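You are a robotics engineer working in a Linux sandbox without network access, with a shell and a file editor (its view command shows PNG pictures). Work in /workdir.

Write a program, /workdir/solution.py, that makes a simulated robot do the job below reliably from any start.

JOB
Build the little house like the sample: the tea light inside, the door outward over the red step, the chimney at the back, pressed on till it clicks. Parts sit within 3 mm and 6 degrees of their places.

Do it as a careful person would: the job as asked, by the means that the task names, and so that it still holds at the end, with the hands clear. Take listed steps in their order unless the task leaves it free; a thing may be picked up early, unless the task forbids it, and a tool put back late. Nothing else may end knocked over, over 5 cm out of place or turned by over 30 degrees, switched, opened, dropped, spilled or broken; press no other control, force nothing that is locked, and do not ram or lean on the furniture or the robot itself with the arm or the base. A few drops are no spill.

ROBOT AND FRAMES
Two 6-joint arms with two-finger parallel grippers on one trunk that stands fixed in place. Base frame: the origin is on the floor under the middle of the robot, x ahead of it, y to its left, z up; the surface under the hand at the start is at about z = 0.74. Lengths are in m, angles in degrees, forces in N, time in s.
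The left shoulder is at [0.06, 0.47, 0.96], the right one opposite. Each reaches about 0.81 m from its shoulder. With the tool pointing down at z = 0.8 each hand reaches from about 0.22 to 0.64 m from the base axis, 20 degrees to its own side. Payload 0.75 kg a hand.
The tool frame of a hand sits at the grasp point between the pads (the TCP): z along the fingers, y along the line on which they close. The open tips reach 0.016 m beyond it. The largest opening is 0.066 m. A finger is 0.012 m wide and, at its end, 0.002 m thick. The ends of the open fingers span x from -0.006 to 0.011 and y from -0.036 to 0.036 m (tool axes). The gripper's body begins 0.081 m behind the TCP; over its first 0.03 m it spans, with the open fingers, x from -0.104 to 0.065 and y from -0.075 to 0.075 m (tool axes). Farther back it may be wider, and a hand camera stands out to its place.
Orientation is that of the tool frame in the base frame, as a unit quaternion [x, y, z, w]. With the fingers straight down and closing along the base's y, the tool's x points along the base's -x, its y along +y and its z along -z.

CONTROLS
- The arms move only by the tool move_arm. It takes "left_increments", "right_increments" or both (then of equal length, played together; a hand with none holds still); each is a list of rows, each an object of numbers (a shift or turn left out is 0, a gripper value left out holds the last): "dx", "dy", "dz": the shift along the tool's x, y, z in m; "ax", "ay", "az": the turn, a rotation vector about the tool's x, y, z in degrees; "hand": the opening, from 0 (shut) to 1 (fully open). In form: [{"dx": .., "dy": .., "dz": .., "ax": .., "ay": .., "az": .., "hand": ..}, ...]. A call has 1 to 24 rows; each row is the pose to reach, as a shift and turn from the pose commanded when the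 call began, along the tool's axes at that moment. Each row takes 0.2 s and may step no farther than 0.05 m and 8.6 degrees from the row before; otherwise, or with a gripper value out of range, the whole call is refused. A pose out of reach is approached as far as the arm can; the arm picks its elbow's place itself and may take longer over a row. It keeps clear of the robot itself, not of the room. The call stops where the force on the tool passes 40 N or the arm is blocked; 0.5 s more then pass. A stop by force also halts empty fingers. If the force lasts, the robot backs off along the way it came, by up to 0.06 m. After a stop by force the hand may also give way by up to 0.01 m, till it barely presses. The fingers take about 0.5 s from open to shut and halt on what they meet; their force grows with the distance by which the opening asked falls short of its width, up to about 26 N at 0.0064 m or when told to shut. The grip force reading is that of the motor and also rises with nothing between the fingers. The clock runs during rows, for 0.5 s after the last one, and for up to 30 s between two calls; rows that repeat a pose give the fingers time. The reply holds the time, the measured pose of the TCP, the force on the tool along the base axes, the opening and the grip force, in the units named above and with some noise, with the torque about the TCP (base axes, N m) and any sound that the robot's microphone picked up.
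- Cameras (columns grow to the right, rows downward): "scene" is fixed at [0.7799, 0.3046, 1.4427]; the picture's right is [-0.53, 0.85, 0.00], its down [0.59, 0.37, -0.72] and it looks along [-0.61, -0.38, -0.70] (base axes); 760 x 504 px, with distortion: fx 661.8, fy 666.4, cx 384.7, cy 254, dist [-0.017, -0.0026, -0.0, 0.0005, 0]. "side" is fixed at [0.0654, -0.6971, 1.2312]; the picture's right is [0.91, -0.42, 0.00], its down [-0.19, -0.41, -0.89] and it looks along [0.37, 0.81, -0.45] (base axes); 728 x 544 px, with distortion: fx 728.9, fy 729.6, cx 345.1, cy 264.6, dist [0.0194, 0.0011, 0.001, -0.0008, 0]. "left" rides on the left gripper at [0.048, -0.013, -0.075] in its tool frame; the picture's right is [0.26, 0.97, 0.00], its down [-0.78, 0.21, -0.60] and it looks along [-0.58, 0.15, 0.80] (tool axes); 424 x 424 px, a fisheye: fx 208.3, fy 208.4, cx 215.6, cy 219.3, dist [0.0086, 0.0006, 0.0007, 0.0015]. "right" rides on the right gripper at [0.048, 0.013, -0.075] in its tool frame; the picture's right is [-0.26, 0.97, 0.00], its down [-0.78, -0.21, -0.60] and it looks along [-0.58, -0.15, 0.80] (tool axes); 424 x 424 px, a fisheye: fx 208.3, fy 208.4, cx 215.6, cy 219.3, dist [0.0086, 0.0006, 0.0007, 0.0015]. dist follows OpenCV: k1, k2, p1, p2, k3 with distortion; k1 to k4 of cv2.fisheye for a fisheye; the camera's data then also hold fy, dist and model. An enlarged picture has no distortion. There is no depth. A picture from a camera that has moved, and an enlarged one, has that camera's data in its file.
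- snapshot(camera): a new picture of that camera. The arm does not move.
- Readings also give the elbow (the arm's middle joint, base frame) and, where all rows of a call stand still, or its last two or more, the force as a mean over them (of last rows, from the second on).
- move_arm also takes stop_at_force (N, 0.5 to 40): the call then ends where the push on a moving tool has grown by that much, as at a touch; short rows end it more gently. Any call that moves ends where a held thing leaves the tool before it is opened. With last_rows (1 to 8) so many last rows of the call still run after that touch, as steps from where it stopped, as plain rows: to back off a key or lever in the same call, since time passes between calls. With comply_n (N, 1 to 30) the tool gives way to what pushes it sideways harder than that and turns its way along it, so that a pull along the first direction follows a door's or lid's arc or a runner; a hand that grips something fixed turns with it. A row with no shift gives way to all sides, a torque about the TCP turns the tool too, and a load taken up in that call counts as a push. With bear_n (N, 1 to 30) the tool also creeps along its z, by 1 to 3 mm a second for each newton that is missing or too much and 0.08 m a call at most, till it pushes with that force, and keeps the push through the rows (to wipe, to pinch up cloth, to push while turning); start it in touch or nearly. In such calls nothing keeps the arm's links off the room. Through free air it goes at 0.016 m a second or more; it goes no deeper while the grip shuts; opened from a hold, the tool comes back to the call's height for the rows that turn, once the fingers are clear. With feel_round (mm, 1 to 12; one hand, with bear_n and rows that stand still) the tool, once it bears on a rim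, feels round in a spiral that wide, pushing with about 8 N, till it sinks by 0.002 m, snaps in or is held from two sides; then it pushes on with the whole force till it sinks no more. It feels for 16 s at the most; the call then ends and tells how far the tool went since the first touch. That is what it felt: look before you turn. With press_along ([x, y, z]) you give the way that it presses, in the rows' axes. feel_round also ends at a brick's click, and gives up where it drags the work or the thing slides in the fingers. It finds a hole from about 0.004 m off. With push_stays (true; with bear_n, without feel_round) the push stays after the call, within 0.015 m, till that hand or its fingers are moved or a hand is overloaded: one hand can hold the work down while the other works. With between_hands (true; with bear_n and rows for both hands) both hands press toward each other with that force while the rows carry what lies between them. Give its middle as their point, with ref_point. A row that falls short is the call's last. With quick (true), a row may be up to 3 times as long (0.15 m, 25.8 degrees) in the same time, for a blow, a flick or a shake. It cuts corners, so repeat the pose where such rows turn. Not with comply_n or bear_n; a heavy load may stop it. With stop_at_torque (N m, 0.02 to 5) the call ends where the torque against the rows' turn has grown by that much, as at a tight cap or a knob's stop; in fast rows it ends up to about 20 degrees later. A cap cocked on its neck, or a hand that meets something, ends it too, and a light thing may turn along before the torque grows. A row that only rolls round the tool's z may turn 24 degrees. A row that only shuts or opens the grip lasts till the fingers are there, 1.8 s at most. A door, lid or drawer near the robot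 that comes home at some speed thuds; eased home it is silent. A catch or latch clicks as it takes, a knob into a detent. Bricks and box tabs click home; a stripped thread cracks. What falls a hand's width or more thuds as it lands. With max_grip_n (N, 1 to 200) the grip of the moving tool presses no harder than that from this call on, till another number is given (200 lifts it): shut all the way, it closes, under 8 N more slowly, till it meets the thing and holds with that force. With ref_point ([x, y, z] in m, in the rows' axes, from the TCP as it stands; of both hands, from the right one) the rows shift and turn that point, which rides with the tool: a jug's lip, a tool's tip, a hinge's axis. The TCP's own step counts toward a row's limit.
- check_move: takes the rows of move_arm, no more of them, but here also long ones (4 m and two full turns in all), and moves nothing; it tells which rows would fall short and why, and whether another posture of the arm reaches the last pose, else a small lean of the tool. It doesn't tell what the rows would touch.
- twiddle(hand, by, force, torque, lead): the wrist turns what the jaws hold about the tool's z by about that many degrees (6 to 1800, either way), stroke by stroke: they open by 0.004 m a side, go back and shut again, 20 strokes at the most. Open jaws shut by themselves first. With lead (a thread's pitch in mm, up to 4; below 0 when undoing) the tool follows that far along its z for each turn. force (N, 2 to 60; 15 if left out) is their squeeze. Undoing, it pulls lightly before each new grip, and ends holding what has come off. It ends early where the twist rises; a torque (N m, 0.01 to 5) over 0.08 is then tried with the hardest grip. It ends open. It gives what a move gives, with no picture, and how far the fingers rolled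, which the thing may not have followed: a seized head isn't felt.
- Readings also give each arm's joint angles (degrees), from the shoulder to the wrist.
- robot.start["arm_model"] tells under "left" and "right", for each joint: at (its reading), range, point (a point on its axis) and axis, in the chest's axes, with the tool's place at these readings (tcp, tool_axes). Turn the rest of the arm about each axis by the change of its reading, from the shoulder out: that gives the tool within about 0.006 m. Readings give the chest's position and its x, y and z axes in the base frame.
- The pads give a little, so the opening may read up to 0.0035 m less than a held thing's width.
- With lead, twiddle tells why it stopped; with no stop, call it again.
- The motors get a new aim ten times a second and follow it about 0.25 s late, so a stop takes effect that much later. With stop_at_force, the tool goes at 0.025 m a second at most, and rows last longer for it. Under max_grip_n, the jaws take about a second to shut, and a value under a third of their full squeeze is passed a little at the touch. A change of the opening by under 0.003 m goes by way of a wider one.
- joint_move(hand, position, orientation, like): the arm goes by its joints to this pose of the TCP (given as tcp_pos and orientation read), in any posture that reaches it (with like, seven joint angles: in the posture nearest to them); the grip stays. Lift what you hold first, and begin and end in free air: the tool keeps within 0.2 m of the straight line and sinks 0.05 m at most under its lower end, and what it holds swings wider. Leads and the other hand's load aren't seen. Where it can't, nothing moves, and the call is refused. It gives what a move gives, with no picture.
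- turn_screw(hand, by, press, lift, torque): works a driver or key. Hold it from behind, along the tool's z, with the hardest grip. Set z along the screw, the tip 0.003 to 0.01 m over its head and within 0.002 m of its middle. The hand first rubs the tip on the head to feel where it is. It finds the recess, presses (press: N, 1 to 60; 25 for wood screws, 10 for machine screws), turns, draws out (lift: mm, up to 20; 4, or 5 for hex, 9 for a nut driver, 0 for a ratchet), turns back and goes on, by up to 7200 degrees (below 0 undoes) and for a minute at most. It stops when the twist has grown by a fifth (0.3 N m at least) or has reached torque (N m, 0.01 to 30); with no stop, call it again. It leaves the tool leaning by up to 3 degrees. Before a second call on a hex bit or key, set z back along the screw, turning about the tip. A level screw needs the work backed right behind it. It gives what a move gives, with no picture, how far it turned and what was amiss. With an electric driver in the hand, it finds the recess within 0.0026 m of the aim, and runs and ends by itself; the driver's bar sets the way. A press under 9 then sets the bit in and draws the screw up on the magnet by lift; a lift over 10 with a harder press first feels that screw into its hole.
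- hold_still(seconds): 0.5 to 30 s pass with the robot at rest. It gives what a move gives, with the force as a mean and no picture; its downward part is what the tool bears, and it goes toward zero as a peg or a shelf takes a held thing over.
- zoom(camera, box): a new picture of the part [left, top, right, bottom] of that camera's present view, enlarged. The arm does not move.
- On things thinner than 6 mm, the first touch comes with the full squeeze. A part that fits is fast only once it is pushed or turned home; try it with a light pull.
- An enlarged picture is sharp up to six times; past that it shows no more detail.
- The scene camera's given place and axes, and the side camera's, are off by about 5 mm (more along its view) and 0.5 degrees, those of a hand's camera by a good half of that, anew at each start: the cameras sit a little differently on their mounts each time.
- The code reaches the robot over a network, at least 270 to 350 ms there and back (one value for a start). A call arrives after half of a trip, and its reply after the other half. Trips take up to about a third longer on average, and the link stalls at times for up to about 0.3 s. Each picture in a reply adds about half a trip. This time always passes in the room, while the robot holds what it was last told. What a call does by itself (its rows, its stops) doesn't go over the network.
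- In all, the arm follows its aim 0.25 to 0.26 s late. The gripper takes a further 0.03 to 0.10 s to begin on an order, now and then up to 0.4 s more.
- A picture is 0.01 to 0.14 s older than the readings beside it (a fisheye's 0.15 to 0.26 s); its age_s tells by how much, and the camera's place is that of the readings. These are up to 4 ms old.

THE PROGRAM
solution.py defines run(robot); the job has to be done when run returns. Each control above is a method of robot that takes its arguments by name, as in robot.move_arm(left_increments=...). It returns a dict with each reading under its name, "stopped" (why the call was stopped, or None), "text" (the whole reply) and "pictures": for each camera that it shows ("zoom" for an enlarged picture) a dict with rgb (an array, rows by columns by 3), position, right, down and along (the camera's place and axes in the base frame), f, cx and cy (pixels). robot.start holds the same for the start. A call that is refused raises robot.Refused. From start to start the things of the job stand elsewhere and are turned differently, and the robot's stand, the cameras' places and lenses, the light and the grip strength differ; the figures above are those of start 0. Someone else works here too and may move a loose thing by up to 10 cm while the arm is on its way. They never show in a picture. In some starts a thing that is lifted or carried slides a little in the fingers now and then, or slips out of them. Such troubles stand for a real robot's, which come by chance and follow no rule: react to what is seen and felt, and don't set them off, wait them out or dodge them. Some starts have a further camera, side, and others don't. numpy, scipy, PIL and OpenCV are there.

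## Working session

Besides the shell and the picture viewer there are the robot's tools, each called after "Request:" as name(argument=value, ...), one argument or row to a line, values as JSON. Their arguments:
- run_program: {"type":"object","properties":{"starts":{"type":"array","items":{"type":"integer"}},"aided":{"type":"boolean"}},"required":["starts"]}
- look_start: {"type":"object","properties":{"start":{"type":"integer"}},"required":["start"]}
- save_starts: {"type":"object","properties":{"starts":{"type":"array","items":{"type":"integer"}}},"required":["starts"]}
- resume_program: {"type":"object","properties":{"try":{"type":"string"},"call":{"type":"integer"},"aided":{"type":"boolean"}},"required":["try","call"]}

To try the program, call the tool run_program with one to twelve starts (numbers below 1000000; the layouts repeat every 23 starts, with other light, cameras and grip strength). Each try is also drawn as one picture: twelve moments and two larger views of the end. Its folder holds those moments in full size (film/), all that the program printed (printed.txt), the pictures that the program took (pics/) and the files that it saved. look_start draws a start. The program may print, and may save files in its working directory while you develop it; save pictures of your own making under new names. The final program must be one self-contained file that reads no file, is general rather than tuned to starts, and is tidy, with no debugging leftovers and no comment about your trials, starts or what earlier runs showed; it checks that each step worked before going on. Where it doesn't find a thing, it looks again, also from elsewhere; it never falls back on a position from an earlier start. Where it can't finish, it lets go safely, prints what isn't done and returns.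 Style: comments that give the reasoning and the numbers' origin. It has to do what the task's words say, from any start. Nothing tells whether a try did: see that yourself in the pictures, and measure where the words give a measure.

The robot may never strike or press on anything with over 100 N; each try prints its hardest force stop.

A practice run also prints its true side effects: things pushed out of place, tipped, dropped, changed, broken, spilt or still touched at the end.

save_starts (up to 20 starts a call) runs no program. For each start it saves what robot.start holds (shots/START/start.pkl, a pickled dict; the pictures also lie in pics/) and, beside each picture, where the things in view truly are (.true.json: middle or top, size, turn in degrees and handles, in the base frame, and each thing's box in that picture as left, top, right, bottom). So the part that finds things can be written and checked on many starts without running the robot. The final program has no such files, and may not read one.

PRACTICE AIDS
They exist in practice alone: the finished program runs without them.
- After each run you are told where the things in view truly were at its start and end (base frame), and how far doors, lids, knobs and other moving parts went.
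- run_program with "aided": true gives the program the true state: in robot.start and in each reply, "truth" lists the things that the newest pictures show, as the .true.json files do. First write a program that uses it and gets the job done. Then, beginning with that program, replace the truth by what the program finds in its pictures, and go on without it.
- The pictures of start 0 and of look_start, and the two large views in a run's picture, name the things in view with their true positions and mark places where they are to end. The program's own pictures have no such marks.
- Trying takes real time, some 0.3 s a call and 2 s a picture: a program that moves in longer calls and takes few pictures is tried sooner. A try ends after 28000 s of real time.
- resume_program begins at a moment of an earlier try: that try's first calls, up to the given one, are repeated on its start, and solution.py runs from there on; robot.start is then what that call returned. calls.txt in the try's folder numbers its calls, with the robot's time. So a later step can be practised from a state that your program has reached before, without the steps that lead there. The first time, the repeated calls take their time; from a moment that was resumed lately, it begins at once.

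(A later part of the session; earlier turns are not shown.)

```bash
cd /workdir && cat src/30_*
```

```text
# ----------------------------------------------------------------------------------------------
# Vision: the shapes' edges are fitted to the edges in a picture.
# ----------------------------------------------------------------------------------------------

# Each material's mean and spread in (log brightness, log red/green, log green/blue), relative to
# the white table in the same picture, which takes out the exposure and the colour cast.
COLOURS = np.array([[(-0.10, 0.00, 0.00), (0.28, 0.05, 0.06)],     # TABLE
                    [(-0.02, 0.02, 0.07), (0.28, 0.05, 0.07)],     # WHITE
                    [(-1.50, 0.00, 0.00), (0.38, 0.12, 0.14)],     # DARK
                    [(-0.95, 1.05, -0.05), (0.50, 0.30, 0.20)],    # RED
                    [(-0.75, 0.25, 0.40), (0.55, 0.10, 0.14)],     # WOOD
                    [(-1.10, 0.31, 0.24), (0.45, 0.11, 0.10)],     # BURNT
                    [(-0.40, 0.30, 0.70), (0.40, 0.12, 0.22)],     # AMBER
                    [(-1.50, 0.10, 0.15), (0.50, 0.18, 0.28)]], np.float32)  # HOLE


class View:
    """A picture with its lens and the pose of its camera."""

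    def __init__(self, picture, camera=None):
        self.rgb = np.asarray(picture["rgb"], np.float32)
        self.size = np.array(self.rgb.shape[1::-1])
        self.focal = np.array([picture["f"], picture.get("fy", picture["f"])])
        self.centre = np.array([picture["cx"], picture["cy"]])
        self.lens, self.dist = picture.get("model"), picture.get("dist")
        self.stated_pose = shift(*np.asarray(picture["position"]) * 1000)
        axes = np.transpose([picture[k] for k in ("right", "down", "along")])
        self.stated_pose[:3, :3] = Rotation.from_matrix(axes).as_matrix()
        self.camera, self.pose = camera, camera.pose if camera else self.stated_pose
        coarse = cv2.blur(self.rgb, (3, 3))[::4, ::4].reshape(-1, 3)
        pale = coarse.min(1)
        self.white = np.maximum(np.median(coarse[pale >= 0.8 * np.percentile(pale, 97)], axis=0), 20)
        self.maps, self.mount, self.others = {}, None, None

    def pixels(self, points):
        """Where points in the camera's frame lie in the picture."""
        x, z = points[..., :2], points[..., 2:]
        if self.lens == "fisheye":
            off = np.maximum(norm(x, axis=-1, keepdims=True), 1e-9)
            angle = np.arctan2(off, z)
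            x = x / off * angle * np.polyval([*self.dist[3::-1], 1], angle ** 2)
        else:
            x = x / np.maximum(z, 1e-3)
            if self.dist is not None:
                k1, k2, p1, p2, k3 = self.dist
                r2 = np.minimum((x ** 2).sum(-1, keepdims=True), 1.5)
                skew = np.array([p2, p1])
                x = x * (np.polyval([k3, k2, k1, 1], r2) + 2 * (x @ skew)[..., None]) + r2 * skew
        return x * self.focal + self.centre

    def project(self, points):
        return self.pixels(apply(inv(self.pose), points))

    def rays(self, pixels):
        """Directions in the room of these pixels (the lens is undone by iteration)."""
        x = (pixels - self.centre) / self.focal
        for _ in range(5):
            off = np.maximum(norm(x, axis=-1, keepdims=True), 1e-9)
            if self.lens == "fisheye":
                ray = np.concatenate([x / off * np.sin(off), np.cos(off)], -1)
            else:
                ray = np.concatenate([x, np.ones_like(off)], -1)
            x = x + (pixels - self.pixels(ray)) / self.focal
        return unit(ray) @ self.pose[:3, :3].T

    def shows(self, pixels, margin=4):
        inside = ((pixels > margin) & (pixels < self.size - 1 - margin)).all(-1)
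        if self.lens == "fisheye":      # black beyond the image circle
            inside &= norm(pixels - self.centre, axis=-1) < 0.52 * self.size[0] - margin
        return inside

    def likeness(self, rgb, material):
        """0 to 1: how well these colours suit the material(s)."""
        logs = np.log(np.maximum(rgb, 0) / self.white + 0.06) - np.log(1.06)
        features = np.stack([logs.mean(-1), logs[..., 0] - logs[..., 1], logs[..., 1] - logs[..., 2]], -1)
        misfit = (((features - COLOURS[material, 0]) / COLOURS[material, 1]) ** 2).sum(-1)
        return 1 / (1 + (misfit / 7) ** 3)

    def material_maps(self, blur):
        """Each material's likeness over the picture at half size, blurred by so many pixels."""
        if not self.maps:
            small = cv2.resize(self.rgb, None, fx=0.5, fy=0.5, interpolation=cv2.INTER_AREA)
            self.maps[0] = self.likeness(small, np.arange(UNKNOWN)[:, None, None]).astype(np.float32)
        if blur not in self.maps:
            self.maps[blur] = np.array([cv2.GaussianBlur(m, None, blur) for m in self.maps[0]])
        return self.maps[blur]


def sample(image, pixels):
    maps = np.clip(pixels, -1e4, 1e4).astype(np.float32)
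    return cv2.remap(image, maps[..., 0], maps[..., 1], cv2.INTER_LINEAR, borderMode=cv2.BORDER_REPLICATE)


def cast(origin, rays, bodies):
    """For each ray the distance, the material, the body's index and the normal of the first hit."""
    depth, normal = np.full(len(rays), np.inf), np.zeros((len(rays), 3))
    material, owner = np.full(len(rays), TABLE), np.full(len(rays), -1)
    for index, body in enumerate(bodies):
        pose = body.pose
        start, along = apply(inv(pose), origin), rays @ pose[:3, :3]
        for solid in body.shape.solids:
            to_centre = solid.centre - start
            near = np.flatnonzero(to_centre @ to_centre - (along @ to_centre) ** 2 < solid.radius ** 2)
            if not len(near):
                continue
            rate = along[near] @ solid.planes[:, :3].T + 1e-12
            reach = -(solid.planes[:, :3] @ start + solid.planes[:, 3]) / rate
            entries = np.where(rate < 0, reach, -np.inf)
            face, enter = entries.argmax(1), entries.max(1)
            hit = (enter > 0) & (enter < np.where(rate > 0, reach, np.inf).min(1)) & (enter < depth[near])
            near, face = near[hit], face[hit]
            depth[near], material[near], owner[near] = enter[hit], solid.materials[face], index
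            normal[near] = solid.planes[face, :3] @ pose[:3, :3].T
    return depth, material, owner, normal


class Outline:
    """The points on the bodies' edges that should show in a view, with the material on each side."""

    def __init__(self, view, bodies, others=()):
        eye, everything = view.pose[:3, 3], [*bodies, *others]
        owner = np.concatenate([np.full(len(b.shape.points), i) for i, b in enumerate(bodies)])
        local = np.vstack([b.shape.points for b in bodies])
        points = np.vstack([apply(b.pose, b.shape.points) for b in bodies])
        tangents = np.vstack([b.shape.tangents @ b.pose[:3, :3].T for b in bodies])
        distance = norm(points - eye, axis=1)
        across = np.cross(unit(points - eye), tangents)
        keep = np.flatnonzero(view.shows(view.project(points)) & (norm(across, axis=1) > 0.03))
        owner, local, points, tangents = owner[keep], local[keep], points[keep], tangents[keep]
        distance, across = distance[keep], unit(across[keep])

        # Rays just beside an edge tell whether it is hidden and what lies on either side. Those
        # 2 pixels away must find the same, or the two sides would blur into a third material.
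        hits = [cast(eye, unit(points + side * 0.01 * across - eye), everything) for side in (-1, 1)]
        (depth_a, a, owner_a, normal_a), (depth_b, b, owner_b, normal_b) = hits
        good = (np.abs(np.minimum(depth_a, depth_b) - distance) < 0.6) & (np.maximum(a, b) < UNKNOWN)
        apart = (owner_a != owner_b) | ((normal_a * normal_b).sum(1) < 0.3)
        good &= (a != b) | ((a == WHITE) & apart)
        step = (2 * distance / view.focal[0])[:, None] * across
        for side, material in ((-1, a), (1, b)):
            rays = unit(points[good] + side * step[good] - eye)
            good[good] = cast(eye, rays, everything)[1] == material[good]

        # Edges that point at the camera crowd into few pixels: keep one point for each.
        pixels = view.project(points)
        keep = np.flatnonzero(good)
        keep = keep[np.unique((pixels[keep] / 2).round(), axis=0, return_index=True)[1]]
        self.owner, self.local, self.pixels = owner[keep], local[keep], pixels[keep]
        self.materials = np.c_[a[keep], b[keep]]
        self.along = unit(view.project(points[keep] + 0.05 * tangents[keep]) - self.pixels)
        self.normal = self.along[:, ::-1] * (1, -1)
        outward = view.project(points[keep] + 0.05 * across[keep]) - self.pixels
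        self.normal *= np.sign((self.normal * outward).sum(1, keepdims=True))

    def edges(self, view, reach):
        """The steps in colour across each point: (offsets in pixels, how well each one suits)."""
        offsets = np.arange(-reach - 3, reach + 3.1, 0.5)
        line = self.pixels[:, None] + offsets[:, None] * self.normal[:, None]
        colours = sum(sample(view.rgb, line + k * self.along[:, None]) for k in (-1, 0, 1)) / 3
        colours = cv2.GaussianBlur(colours, (7, 1), 1.2)
        slope = norm((colours[:, 7:-3] - colours[:, 3:-7]) / view.white, axis=-1)
        before, here, after = slope[:, :-2], slope[:, 1:-1], slope[:, 2:]
        a, b = self.materials[:, :1], self.materials[:, 1:]
        suits = view.likeness(colours[:, 1:-11], a) * view.likeness(colours[:, 11:-1], b)
        contrast = 0.05 + 0.35 * np.abs(np.exp(COLOURS[a, 0, 0]) - np.exp(COLOURS[b, 0, 0]))
        suits = suits * here ** 2 / (here ** 2 + contrast ** 2) * ((here > before) & (here >= after))
        exact = offsets[6:-6] + 0.25 * (before - after) / np.minimum(before + after - 2 * here, -1e-6)
        best = np.argsort(-suits, axis=1)[:, :4]
        return np.take_along_axis(exact, best, 1), np.take_along_axis(suits, best, 1)


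class Play:
    """The ways in which some bodies may be off relative to a view's camera, each of unit spread."""

    def __init__(self, view, bodies):
        self.view, self.bodies, self.world = view, bodies, bodies[0].world
        self.others = view.others or [body for body in self.world.bodies() if body not in bodies]
        relative = np.vstack([body.rates(body.pose) - view.camera.rates(body.pose) for body in bodies])
        sizes, ways = np.linalg.eigh(relative @ self.world.doubt @ relative.T)
        ways, sizes = ways[:, sizes > 1e-6], np.sqrt(sizes[sizes > 1e-6])
        self.motions = (ways * sizes).reshape(len(bodies), 6, -1)
        self.errors = self.world.doubt @ relative.T @ (ways / sizes)
        self.used = np.zeros(len(sizes))

    def pixel_rates(self, outline):
        """The outline's pixels now, and how they move with each way: (N, 2) and (N, 2, ways)."""
        points, rates = np.zeros_like(outline.local), np.zeros((len(outline.local), 3, len(self.used)))
        for i, (body, motion) in enumerate(zip(self.bodies, self.motions)):
            mine, pose = outline.owner == i, body.pose
            turned = np.cross(np.radians(motion[3:].T), outline.local[mine, None]).transpose(0, 2, 1)
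            points[mine], rates[mine] = apply(pose, outline.local[mine]), pose[:3, :3] @ (motion[:3] + turned)
        pixels = self.view.project(points)
        lens = np.stack([(self.view.project(points + 0.05 * e) - pixels) / 0.05 for e in np.eye(3)], -1)
        return pixels, lens @ rates

    def use(self, step):
        self.used = self.used + step
        errors = self.errors @ step
        for node in self.world.nodes:
            if errors[node.block].any():
                node.nudge(errors[node.block])
        self.view.pose = self.view.camera.pose

    def narrow(self, information):
        self.world.doubt -= self.errors @ (np.eye(len(self.used)) - inv(information)) @ self.errors.T


def rough_fit(play):
    """Brings the bodies within a few pixels by trying many poses, narrowing round the best ones."""
    random = np.random.default_rng(0)
    for narrowing in range(2):
        outline = Outline(play.view, play.bodies, play.others)
        chosen = random.permutation(np.flatnonzero(outline.materials.max(1, initial=0) > WHITE))[:160]
        if len(chosen) < 8:
            return
        pixels, rates = (x[chosen] for x in play.pixel_rates(outline))
        (a, b), normal = outline.materials[chosen].T, outline.normal[chosen]
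        rates = rates.reshape(-1, len(play.used))
        _, sizes, ways = np.linalg.svd(rates, full_matrices=False)
        ways = ways[sizes > 2.5 * np.sqrt(len(chosen))]     # the rest is within the fine fit's reach
        if not len(ways):
            return
        rates, used = rates @ ways.T, ways @ play.used
        mean, root = np.zeros(len(ways)), np.eye(len(ways)) * 1.2 * 0.4 ** narrowing
        for count in (3000, 1000, 600, 600, 600, 600):
            blur = int(np.clip(np.sqrt(((rates @ root) ** 2).sum() / len(chosen)) / 7, 1, 4)) * 0.6
            soft = play.view.material_maps(blur)
            tries = mean + random.normal(size=(count, len(mean))) @ root.T
            tries[0] = mean
            places = (pixels + (tries @ rates.T).reshape(count, -1, 2)) / 2
            sides = []
            for side, this, that in ((-1, a, b), (1, b, a)):
                at = places + side * (blur + 0.5) * normal + 0.25
                x, y = (np.clip(at[..., k], 0, soft.shape[2 - k] - 1).astype(int) for k in (0, 1))
                sides.append(np.maximum(soft[this, y, x] - 0.5 * soft[that, y, x], 0))
            score = np.sqrt(sides[0] * sides[1]).mean(1) - 0.002 * ((tries + used) ** 2).sum(1)
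            best = tries[np.argsort(-score)[:25]]
            weights = np.geomspace(1, 0.1, len(best))
            mean = np.average(best, axis=0, weights=weights)
            root = np.linalg.cholesky(np.cov(best.T, aweights=weights) + 0.03 * root @ root.T)
        play.use(mean @ ways)


class Fit:
    """Corrects the world until the bodies' edges lie on the picture's.

    `found` tells for each point of the outline, from 0 to 1, whether the picture bears it out.
    """

    def __init__(self, view, bodies, reaches=(10, 5, 3)):
        self.play = play = Play(view, bodies)
        rough_fit(play)
        for reach in reaches:
            self.outline = outline = Outline(view, bodies, play.others)
            self.found = np.zeros(len(outline.owner))
            if len(outline.owner) < 6:
                return
            offsets, suits = outline.edges(view, reach)
            rows = np.arange(len(offsets))
            for width in np.geomspace(reach / 2, max(reach / 6, 0.6), 5):
                pixels, rates = play.pixel_rates(outline)
                rates = np.einsum("ni,nik->nk", outline.normal, rates)
                gaps = offsets - ((pixels - outline.pixels) * outline.normal).sum(1, keepdims=True)
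                weights = suits / (1 + (gaps / width) ** 2 / 2) ** 2
                pick = weights.argmax(1)
                gap, suit = gaps[rows, pick], suits[rows, pick]
                # Neighbouring points err alike, so each counts as if it were twice as far off.
                weight = weights[rows, pick] / (2 * width) ** 2
                information = rates.T @ (rates * weight[:, None]) + np.eye(len(play.used))
                play.use(np.linalg.solve(information, rates.T @ (weight * gap) - play.used))
        play.narrow(information)
        self.found = np.minimum(suit / 0.3, 1) * (np.abs(gap) < 1.5)

    def points(self, body=None, material=None):
        """`found` for the points of one body, or for those beside one material."""
        mine = np.ones(len(self.found), bool)
        if body is not None:
            mine &= self.outline.owner == self.play.bodies.index(body)
        if material is not None:
            mine &= (self.outline.materials == material).any(1)
        return self.found[mine]


def share(found, fewest=25):
    """The share of the expected edge points that were found; very few of them count for less."""
    return found.sum() / max(len(found), fewest)


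def guesses(view, shape, rests, centre, reach, known):
    """Slides a shape over the table round a centre, in each of its ways to rest there.

    Returns (score, pose) for the best place of each: how well the picture has the right material
    at points spread over the shape and just round it. What known bodies cover doesn't count.
    """
    random = np.random.default_rng(0)
    free = np.ones(view.material_maps(1.2).shape[1:], np.float32)
    for body in known:
        for solid in body.shape.solids:
            corners = apply(inv(view.pose) @ body.pose, solid.corners)
            if corners[:, 2].min() > 10:
                cv2.fillConvexPoly(free, cv2.convexHull((view.pixels(corners) / 2).astype(np.int32)), 0.0)
    maps = np.pad(view.material_maps(1.2) * free, ((0, 0), (1, 1), (1, 1)))
    steps = np.arange(-reach, reach + 1, np.clip(shape.radius / 9, 3, 9))
    shifts, eye, results = grid(steps, steps, [0]), view.pose[:3, 3], []
    for rest in rests:
        pose = on_table(*centre) @ rest
        aims = random.choice(shape.points, (2, 800))
        aims = shape.middle + (aims[0] + (aims[1] - aims[0]) * random.random((800, 1)) - shape.middle) * 1.4
        rays = unit(apply(pose, aims) - eye)
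        depth, material, _, _ = cast(eye, rays, [Placed(shape, pose)])
        points = eye + rays * np.where(material == TABLE, norm(apply(pose, aims) - eye, axis=1), depth)[:, None]
        scores, weights = [], []
        for kind in np.unique(material[material < UNKNOWN]):
            pixels = view.project(points[material == kind][:16] + shifts[:, None]) / 2 + 1.25
            x, y = (np.clip(pixels[..., k], 0, maps.shape[2 - k] - 1).astype(int) for k in (0, 1))
            scores.append(np.log(maps[kind, y, x].mean(1) + 0.05))
            weights.append(np.sqrt(min((material == kind).sum(), 60)))
        score = np.exp(np.average(scores, axis=0, weights=weights))
        results.append((score.max(), shift(*shifts[score.argmax()]) @ pose))
    return results


class Surprise:
    """Where a view shows each material in place of what the table and the known bodies would show."""

    def __init__(self, view, size):
        self.view, likeness = view, view.material_maps(0.6)
        rows, columns = likeness.shape[1:]
        rays = view.rays(grid(range(rows), range(columns))[:, ::-1] * 2 + 0.5)
        self.depth, expected = (x.reshape(rows, columns) for x in cast(view.pose[:3, 3], rays, view.others)[:2])
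        # Known edges may be a pixel or two off, so any material expected that near will do.
        explained = np.max([plain * binary_dilation(expected == material)
                            for material, plain in enumerate([*likeness, 1])], axis=0)
        maps = ((likeness - explained) * (expected < UNKNOWN)).astype(np.float32)
        # A patch far larger than the thing (`size`, in pixels) is something else, like the floor.
        wide = np.array([cv2.blur(np.maximum(m, 0), (int(size) + 1,) * 2) for m in maps])
        self.maps = maps - 2.5 * np.maximum(wide - 0.3, 0)

    def gain(self, poses, points, normals, materials):
        """How much of the surprise a surface explains at each of these poses."""
        relative = (inv(self.view.pose) @ poses).astype(np.float32)
        rotations = relative[:, :3, :3].transpose(0, 2, 1)
        points = points.astype(np.float32) @ rotations + relative[:, None, :3, 3]
        distance, pixels = norm(points, axis=-1), self.view.pixels(points)
        facing = np.maximum(-(normals.astype(np.float32) @ rotations * points).sum(-1) / distance, 0)
        x, y = (np.clip(pixels[..., k] / 2 + 0.25, 0, self.depth.shape[1 - k] - 1).astype(int) for k in (0, 1))
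        shown = self.view.shows(pixels) & (distance < self.depth[y, x] + 3)
        return (self.maps[materials, y, x] * facing * shown).mean(1)


def likely_poses(views, shape, centre, reach, count):
    """Poses in any position near a centre that best explain what is new in several views.

    Many poses climb by random steps, from the places where most views show the shape's materials.
    As the parts look much the same when turned over, the best one is also tried in all its turns.
    """
    random = np.random.default_rng(0)
    surprises = [Surprise(view, 1.3 * shape.radius * view.focal[0] / norm(view.pose[:3, 3] - centre))
                 for view in views]
    points, normals, materials = shape.surface(200, random)
    points, corners = points - shape.middle, shape.feelers[-100:] - shape.middle

    def gains(poses):
        poses[:, 2, 3] = np.maximum(poses[:, 2, 3], TABLE_Z - (poses[:, 2, :3] @ corners.T).min(1))
        return np.mean([surprise.gain(poses, points, normals, materials) for surprise in surprises], axis=0)

    def climb(poses, steps, tries):
        for step in steps:
            brood = np.repeat(poses, tries, axis=0)
            moves = random.normal(size=(len(brood), 6)) * step * (random.random((len(brood), 6)) < 0.5)
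            moves[::tries] = 0
            brood[:, :3, 3] += moves[:, :3] * shape.radius / 2
            brood[:, :3, :3] = Rotation.from_rotvec(moves[:, 3:]).as_matrix() @ brood[:, :3, :3]
            scores = gains(brood).reshape(-1, tries)
            poses = brood[np.arange(len(poses)) * tries + scores.argmax(1)]
        return poses[np.argsort(-scores.max(1))]

    spacing = max(shape.radius / 5, reach / 30)
    across = np.arange(-reach, reach + 1, spacing)
    spots = grid(centre[0] + across, centre[1] + across, np.arange(TABLE_Z + 4, TABLE_Z + 170, spacing))
    poses = np.tile(np.eye(4), (len(spots), 1, 1))
    poses[:, :3, 3] = spots
    kinds = np.unique(materials)
    promise = sum(surprise.gain(poses, np.zeros((len(kinds), 3)), unit(surprise.view.pose[:3, 3] - centre)[None], kinds)
                  for surprise in surprises)
    promise = np.maximum(promise, 1e-3) ** 6
    poses = poses[random.choice(len(poses), 240, p=promise / promise.sum())]
    cube = Rotation.create_group("O").as_matrix()
    poses[:, :3, :3] = on_table(0, 0, random.uniform(0, 360, len(poses)))[:, :3, :3] @ random.choice(cube, len(poses))
    poses = climb(climb(poses, np.geomspace(0.5, 0.2, 8), 5)[:30], np.geomspace(0.3, 0.05, 16), 8)
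    turned = np.repeat(poses[:1], len(cube), axis=0)
    turned[:, :3, :3] = poses[0, :3, :3] @ cube
    distinct = []
    for pose in climb(np.concatenate([poses[:12], turned]), np.geomspace(0.3, 0.03, 24), 8):
        pose = pose @ shift(*-shape.middle)
        if len(distinct) < count and not any(shape.looks_the_same(inv(other) @ pose) for other in distinct):
            distinct.append(pose)
    return distinct
```

```bash
cd /workdir && cat src/40_* src/45_*
```

```text
# ----------------------------------------------------------------------------------------------
# The arms.
# ----------------------------------------------------------------------------------------------

DOWN = turn("y", 180)                           # fingers down, closing along y
UPPER_ARM, UPPER_ARM_BEND = 305.85, 11.227      # link sizes, from the robot's arm model
FOREARM, HAND = 300.0, 199.8
OPENING = 66.0
PADS_GIVE = 3.5         # the opening reads up to this much less than a held thing's width
FULL_GRIP = 200.0       # this number lifts the limit on the grip's force
# Friction holds each joint until its aim leads by about this much (measured by slow sweeps).
FRICTION = np.array([0.24, 0.65, 0.48, 0.13, 0.10, 0.40])
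SHAKE = FRICTION * (2.6, -2.8, 2.7, 3.3, 3.3, 2.2)     # the motors' lag passes on about a third of it
STIFFNESS = np.array([1.0, 3.8, 3.8, 1.3, 0.65, 0.25])  # N m a degree, from pressing on the work
LONGEST_SPAN = 598.0    # from shoulder to wrist, with the elbow still bent by 18 degrees
MARGIN_SPARE = 7.0      # plans keep this many degrees more off the joints' limits than moves must
# What fixed offsets of the joints leave unexplained of the hand's true pose; it goes with posture.
POSTURE_ERROR = np.array([0.8, 0.8, 0.8, 0.35, 0.35, 0.35])


class Joints(Node):
    """An arm's chain of joints. Here `local` and the error are the offsets of their readings."""

    def __init__(self, world, side):
        super().__init__(world, local=np.zeros(6), spread=(1.0, 1.0, 1.0, 2.2, 2.2, 2.2))
        self.sign = -1 if side == "left" else 1
        self.shoulder = np.array([60.0, -470.0 * self.sign, 960.0])
        self.readings = np.zeros(6)

    def elbow(self, joints):
        """The forearm's frame: at the elbow, with z towards the wrist."""
        return (shift(*self.shoulder) @ turn("z", self.sign * joints[0]) @ turn("y", joints[1] + UPPER_ARM_BEND)
                @ shift(z=UPPER_ARM) @ turn("y", joints[2] - UPPER_ARM_BEND))

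    def forward(self, joints):
        return (self.elbow(joints) @ shift(z=FOREARM) @ turn("z", self.sign * joints[3]) @ turn("y", joints[4])
                @ turn("z", self.sign * joints[5]) @ shift(z=HAND))

    def inverse(self, pose):
        """Joint angles (elbow up) for a pose or an array of poses; a straight arm if too far."""
        wrist = pose[..., :3, 3] - HAND * pose[..., :3, 2] - self.shoulder
        x, y, z = np.moveaxis(wrist, -1, 0)
        span = np.clip(norm(wrist, axis=-1), 50, UPPER_ARM + FOREARM - 0.01)
        waist = np.arctan2(y, x)
        upper = np.arctan2(np.hypot(x, y), z) - np.arccos(
            (UPPER_ARM ** 2 + span ** 2 - FOREARM ** 2) / (2 * UPPER_ARM * span))
        bend = np.arccos((span ** 2 - UPPER_ARM ** 2 - FOREARM ** 2) / (2 * UPPER_ARM * FOREARM))
        cw, sw, cf, sf = np.cos(waist), np.sin(waist), np.cos(upper + bend), np.sin(upper + bend)
        forearm = np.array([[cw * cf, sw * cf, -sf], [-sw, cw, 0 * cw], [cw * sf, sw * sf, cf]])
        m = np.moveaxis(forearm, (0, 1), (-2, -1)) @ pose[..., :3, :3]
        angles = np.stack([self.sign * waist, upper, bend, self.sign * np.arctan2(m[..., 1, 2], m[..., 0, 2]),
                           np.arccos(np.clip(m[..., 2, 2], -1, 1)),
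                           self.sign * np.arctan2(m[..., 2, 1], -m[..., 2, 0])], -1)
        return np.degrees(angles) + (0, -UPPER_ARM_BEND, UPPER_ARM_BEND, 0, 0, 0)

    def jacobian(self, joints):
        """The tool's motion in its own frame for one degree of each joint."""
        back = inv(self.forward(joints))
        return np.transpose([to_six(back @ self.forward(joints + 0.01 * e)) for e in np.eye(6)]) / 0.01

    @property
    def pose(self):
        return self.forward(self.readings + self.local)

    def own_rates(self):
        return self.jacobian(self.readings + self.local)

    def nudge(self, error):
        self.local = self.local + error


class Trouble(Exception):
    """A step did not work out as planned."""


class Link:
    """The calls to the robot. Sounds are collected, whichever reply tells of them."""

    def __init__(self, robot):
        self.robot, self.start, self.heard = robot, robot.start, ""

    def call(self, control, **arguments):
        try:
            reply = getattr(self.robot, control)(**arguments)
        except self.robot.Refused as refusal:
            raise Trouble(f"{control} was refused: {refusal}") from refusal
        self.heard += str(reply.get("heard") or "")
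        return reply


class Arm(Node):
    """One arm. Poses are true poses of the tool; joint angles are as the motors read them."""

    def __init__(self, link, world, side):
        self.link, self.side, self.joints = link, side, Joints(world, side)
        super().__init__(world, self.joints, spread=POSTURE_ERROR)
        self.fingers = [Body(world, "finger", shape, self) for shape in FINGERS]
        self.palm, self.forearm = Body(world, "hand", PALM, self), Body(world, "forearm", LIMB, self)
        self.held, self.grasp = None, None
        self.read(link.start)
        self.start_afresh()
        mount = inv(self.pose) @ View(link.start["pictures"][side]).stated_pose
        self.eye = Node(world, self, mount, (2.2, 2.2, 4.0, 0.3, 0.3, 0.3))

    def start_afresh(self):
        """Rows count from the commanded pose, which no reply tells: `aim` is the estimate of it."""
        self.goal = self.joints.readings
        self.aim, self.aim_is_rough = self.joints.forward(self.goal - self.sag(self.goal)), True
        self.lead = np.zeros(6)     # how far the joints' aims run ahead of their goals

    def forward(self, joints):
        return self.joints.forward(joints + self.joints.local) @ self.local

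    def inverse(self, pose):
        return self.joints.inverse(pose @ inv(self.local)) - self.joints.local

    @property
    def goal_pose(self):
        return self.forward(self.goal)

    def margin(self, pose):
        """Degrees left to the nearest joint limit, straight elbow or straight wrist."""
        joints = self.inverse(pose)
        low, high = (-60, -60, 36, -165, 15, -168), (110, 75, 150, 165, 120, 168)
        return np.minimum(joints - low, high - joints).min(-1)

    @staticmethod
    def sag(joints):
        """How far gravity bends shoulder and elbow beyond their aims (fitted to readings)."""
        upper, fore = np.sin(np.radians([joints[1] + UPPER_ARM_BEND, joints[1] + joints[2]]))
        return np.array([0, 0.71 * upper + 0.33 * fore, 0.77 * fore, 0, 0, 0])

    def read(self, reply):
        """Takes the joint angles, sharpened by the TCP's position, which is read more finely."""
        joints = np.delete(reply[self.side + "_joint angles"], 2)
        pose = self.joints.forward(joints)
        rates = self.joints.jacobian(joints)[:3]
        missing = apply(inv(pose), np.array(reply[self.side + "_tcp_pos"]) * 1000)
        joints = joints + rates.T @ np.linalg.solve(rates @ rates.T + 6 * np.eye(3), missing)
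        keep = np.exp(-norm(joints - self.joints.readings) / 60)
        self.local = from_six(keep * to_six(self.local))
        self.loosen(POSTURE_ERROR * np.sqrt(1 - keep ** 2), keep=keep)
        self.joints.readings = joints
        self.width = reply[self.side + "_grip_width"] * 1000
        for finger, side in zip(self.fingers, (-1, 1)):
            finger.local = shift(y=side * self.width / 2)
        self.forearm.local = inv(pose) @ self.joints.elbow(joints)

    def send(self, aims, width=None, **options):
        """Plays joint aims, each in one row if the limits on a row's step allow."""
        poses = [self.aim]
        for joints in aims:
            poses += stages(poses[-1], self.joints.forward(joints - self.sag(joints)), 46, 8.2)
        for first in range(1, len(poses), 24):
            batch = poses[first:first + 24]
            steps = [to_six(inv(self.aim) @ pose) / (1e3, 1e3, 1e3, 1, 1, 1) for pose in batch]
            rows = [dict(zip(("dx", "dy", "dz", "ax", "ay", "az"), step.tolist())) for step in steps]
            if width is not None:
                rows[0]["hand"] = float(np.clip(width / OPENING, 0, 1))
            reply = self.link.call("move_arm", **{self.side + "_increments": rows}, **options)
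            self.read(reply)
            self.aim = batch[-1]
            if reply["stopped"]:
                self.start_afresh()
            if self.held and (self.width < min(self.grasp.width - PADS_GIVE, 0.7 * self.grasp.width)
                              or "left the tool" in (reply["stopped"] or "")):
                lost, self.held = self.held, None
                lost.lose()
                lost.upset = True
                raise Trouble(f"the {lost.name} slipped out of the fingers")
            if reply["stopped"]:
                raise Trouble(f"the {self.side} arm {reply['stopped']}")

    def follow(self, goals):
        """Goes through joint goals, each joint's aim leading by its friction in the way it turns."""
        aims = []
        for goal in goals:
            self.lead = np.clip(self.lead + 6 * (goal - self.goal), -FRICTION, FRICTION)
            self.goal = goal
            aims.append(goal + self.lead)
        self.send(aims)

    def within_reach(self, pose):
        """The pose, drawn towards the shoulder if the elbow would have to be too straight."""
        out = apply(pose, (0, 0, -HAND)) - self.joints.shoulder
        return shift(*-unit(out) * max(norm(out) - LONGEST_SPAN, 0)) @ pose

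    def line(self, start, end, step):
        """Joint goals along a straight line, at most `step` mm and 6 degrees apart."""
        return [self.inverse(self.within_reach(pose)) for pose in stages(start, end, step, 6)]

    def swing(self, start, end, step):
        """Joint goals from one set of angles to another, at most `step` mm and 7 degrees apart."""
        poses = [self.forward(q) for q in np.linspace(start, end, 9)]
        sixes = np.array([to_six(inv(a) @ b) for a, b in zip(poses, poses[1:])])
        count = int(8 * max(norm(sixes[:, :3], axis=1).max() / step, norm(sixes[:, 3:], axis=1).max() / 7)) + 1
        return list(np.linspace(start, end, count + 1)[1:])

    def move(self, pose, step=15.0):
        goals = self.line(self.goal_pose, pose, step)
        self.follow(goals + goals[-1:])

    def glide(self, pose, step=1.5, push=0.0):
        """A slow move with shaking aims. The shake hardly moves the joints, but it frees them from
        friction, and as it fades they come to rest close to their goals.

        At the end the fingertips push straight down with `push` N. Just aiming lower would also
        shove the work sideways, as the joints are not equally soft."""
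        if self.margin(pose) < min(-MARGIN_SPARE, self.margin(self.goal_pose) - 1):
            raise Trouble(f"the {self.side} arm does not reach there")
        goals = self.line(self.goal_pose, pose, step)
        self.goal = goals[-1]
        levers = np.degrees(pose[2, :3] @ self.joints.jacobian(self.goal)[:3]) / 1000
        self.lead = -push * levers / STIFFNESS
        if push:
            goals += list(np.linspace(self.goal, self.goal + self.lead, 6)[1:])
        sizes = [1.0] * len(goals) + [*np.linspace(1, 0.35, 11), 0.0]
        goals += goals[-1:] * 12
        self.send([goal + SHAKE * (-1) ** i * size for i, (goal, size) in enumerate(zip(goals, sizes))])

    def settle(self, pose, gain):
        """Glides to a pose in free air. Where the hand comes to rest tells how far off `aim` is."""
        self.glide(pose, 4.0)
        miss = inv(self.joints.forward(self.goal)) @ self.joints.forward(self.joints.readings)
        self.aim = self.aim @ from_six(gain * to_six(miss))

    def find_aim(self):
        if self.aim_is_rough:
            for gain in (1.0, 0.5):
                self.settle(self.goal_pose, gain)
            self.aim_is_rough = False

    def steer(self, pose, tolerance, point=TIP, tries=4):
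        """Comes to rest in free air with a point of the tool's frame on its goal."""
        if norm((pose - self.goal_pose)[:3, 3]) > 8:
            self.move(pose, 8.0)
        for gain in (0.5, 0.35, 0.3, 0.25)[:tries]:
            self.settle(pose, gain)
            if norm((apply(self.pose, point) - apply(pose, point)) * (1, 1, 0.4)) < tolerance:
                return

    def grip(self, width, force=FULL_GRIP):
        self.send([self.goal + self.lead] * (2 if width else 5), width, max_grip_n=force)

    def relax(self):
        """Takes the aims back to where the joints are, so that nothing springs on letting go."""
        self.glide(self.pose, 5.0)


# ----------------------------------------------------------------------------------------------
# Looking and searching.
# ----------------------------------------------------------------------------------------------

SEEN = 0.45     # wrong poses seldom get more than a third of their edge points borne out
GONE = 0.2      # even in deep shade, more are found of a thing that is there
SURE = 0.55     # a search picks the best of many poses, so it must ask for more
SHOT_ERROR = (0.25, 0.25, 0.5, 0.05, 0.05, 0.1)     # allows for lenses and shapes not being exact
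GUESSED = np.array([6.0, 6.0, 0.0, 0.0, 0.0, 8.0])  # how far off `guesses` is
CLIMBED = np.array([2.0, 2.0, 2.0, 6.0, 6.0, 6.0])  # how far off `likely_poses` is
TILE = 110.0    # half the side of the squares in which the table is searched
TILES = grid((310, 530), (-440, -220, 0, 220))
CELL = 5.0
CELL_X, CELL_Y = np.arange(150, 720, CELL), np.arange(-500, 400, CELL)


class Sight:
    """All cameras, and the ways to use them."""

    def __init__(self, link, world, arms):
        self.link, self.world = link, world
        views = {name: View(picture) for name, picture in link.start["pictures"].items()}
        self.lenses, self.mounts = views, {arm.side: arm.eye for arm in arms}
        self.fixed = [name for name in ("scene", "side") if name in views]
        for name in self.fixed:
            self.mounts[name] = Node(world, None, views[name].stated_pose, (4, 4, 8, 0.45, 0.45, 0.45))
        self.shot = Node(world)
        self.votes = np.zeros((2, len(CELL_X), len(CELL_Y)), int)   # for bare table, and against

    def picture(self, camera, points=None):
        """A new picture; enlarged on these points, if any (None if they are out of view)."""
        lens, mount = self.lenses[camera], self.mounts[camera]
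        if points is None:
            view = View(self.link.call("snapshot", camera=camera)["pictures"][camera], self.shot)
        else:
            # The rim of a fisheye would take up most of the enlarged picture.
            rim = 0.1 * lens.size if lens.lens == "fisheye" else np.zeros(2)
            pixels = lens.pixels(apply(inv(mount.pose), points))
            low, high = np.maximum(pixels.min(0) - 14, rim), np.minimum(pixels.max(0) + 14, lens.size - rim)
            if (high - low).min() < 24:
                return None
            box = [int(x) for x in (*low, *high)]
            view = View(self.link.call("zoom", camera=camera, box=box)["pictures"]["zoom"], self.shot)
        view.mount, view.pose = mount, mount.pose
        return view

    def keep(self, view):
        """Fixes a view's camera and the arms in it where they are, so that it can be used later."""
        view.mount = Node(self.world, None, view.mount.pose)
        view.others = [Placed(body.shape, body.pose) for body in self.world.bodies()]
        return view

    def open(self, view):
        self.shot.put(view.mount.pose, SHOT_ERROR, view.mount)
        view.pose = self.shot.pose
        return view

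    def match(self, view, *groups):
        """Fits each group of bodies in turn, keeping the good fits.

        Tells for each body whether it is there; those that hardly show are left out."""
        verdicts = {}
        self.open(view)
        for bodies in groups:
            state, fit = self.world.state(), Fit(view, bodies)
            good = share(fit.found) > SEEN
            for body in bodies:
                found = fit.points(body) * good
                if share(found) > SEEN or len(found) > 20 and share(found) < GONE:
                    verdicts[body] = share(found) > SEEN
            if not good:
                self.world.restore(state)
                view.pose = self.shot.pose
        return verdicts

    def look(self, cameras, *groups, focus=None):
        """Like `match`, in an enlarged picture of each camera. One that shows a body is enough."""
        if focus is None:
            focus = np.vstack([body.corners for bodies in groups for body in bodies])
        verdicts = {}
        for view in filter(None, (self.picture(camera, focus) for camera in cameras)):
            for body, there in self.match(view, *groups).items():
                verdicts[body] = verdicts.get(body) or there
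        return verdicts

    def try_poses(self, views, body, poses, spread):
        """Leaves the body at the pose that fits best, and tells how well that is."""
        before, outcomes = self.world.state(), []
        for pose in poses:
            self.world.restore(before)
            body.put(pose, spread, pivot=pose @ shift(*body.shape.middle))
            fits = [Fit(self.open(view), [body]) for view in views]
            marks = share(np.concatenate([fit.points(material=body.shape.mark) for fit in fits]), 12)
            score = share(np.concatenate([fit.found for fit in fits])) * min(marks / 0.35, 1)
            outcomes.append((score, self.world.state()))
        score, state = max(outcomes, key=lambda outcome: outcome[0])
        self.world.restore(state)
        return score

    def search(self, camera, bodies):
        """Looks with one camera for bodies that stand on the table; those found become known."""
        box = grid((-TILE - 50, TILE + 50), (-TILE - 50, TILE + 50), (0, 80))
        views = [(self.picture(camera, box + (*tile, TABLE_Z)), tile) for tile in TILES]
        for body in bodies:
            found = []
            for view, tile in views:
                if view:
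                    found += guesses(self.open(view), body.shape, body.turns, tile, TILE, self.world.bodies())
            for _ in range(3):
                found = sorted((guess for guess in found if guess[0] > 0.3), key=lambda guess: -guess[0])
                if body.known or not found:
                    break
                near = [norm((pose - found[0][1])[:3, 3]) < body.shape.radius for _, pose in found]
                self.confirm(camera, body, [pose for (_, pose), here in zip(found, near) if here][:4])
                found = [guess for guess, here in zip(found, near) if not here]

    def confirm(self, camera, body, poses):
        """Tries guessed poses, and the best one turned half round, in a close view."""
        before = self.world.state()
        view = self.picture(camera, apply(poses[0], body.shape.corners))
        if view:
            self.try_poses([view], body, poses, GUESSED)
            pose = body.pose
            self.world.restore(before)
            if self.try_poses([view], body, [pose, pose @ turn("z", 180)], GUESSED / 2) > SURE:
                body.regain()
            else:
                self.world.restore(before)

    def redness(self, view, door_pose):
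        """For the points of a gable's door at this pose that a view shows, how red they are."""
        points, eye = apply(door_pose, DOOR_POINTS), view.pose[:3, 3]
        depth = cast(eye, unit(points - eye), self.world.bodies())[0]
        pixels = view.project(points)
        shown = view.shows(pixels) & (depth > norm(points - eye, axis=1)) & (unit(points - eye) @ door_pose[:3, 1] > 0.2)
        return view.likeness(sample(view.rgb, pixels[None])[0], RED)[shown]

    def map_table(self, view):
        """Notes which cells of the table this view shows bare and which it shows covered."""
        cells, eye = grid(CELL_X, CELL_Y, [TABLE_Z]), view.pose[:3, 3]
        hidden = np.isfinite(cast(eye, unit(cells - eye), self.world.bodies())[0])
        pixels = view.project(cells).reshape(len(CELL_X), len(CELL_Y), 2)
        shown = view.shows(pixels) & ~binary_dilation(hidden.reshape(pixels.shape[:2]), iterations=2)
        colours = sample(view.rgb, pixels) / view.white
        bare = (colours.min(-1) > 0.55) & (colours.min(-1) > 0.78 * colours.max(-1))   # stains and shade pass
        self.votes += [shown & bare, shown & ~bare]
```

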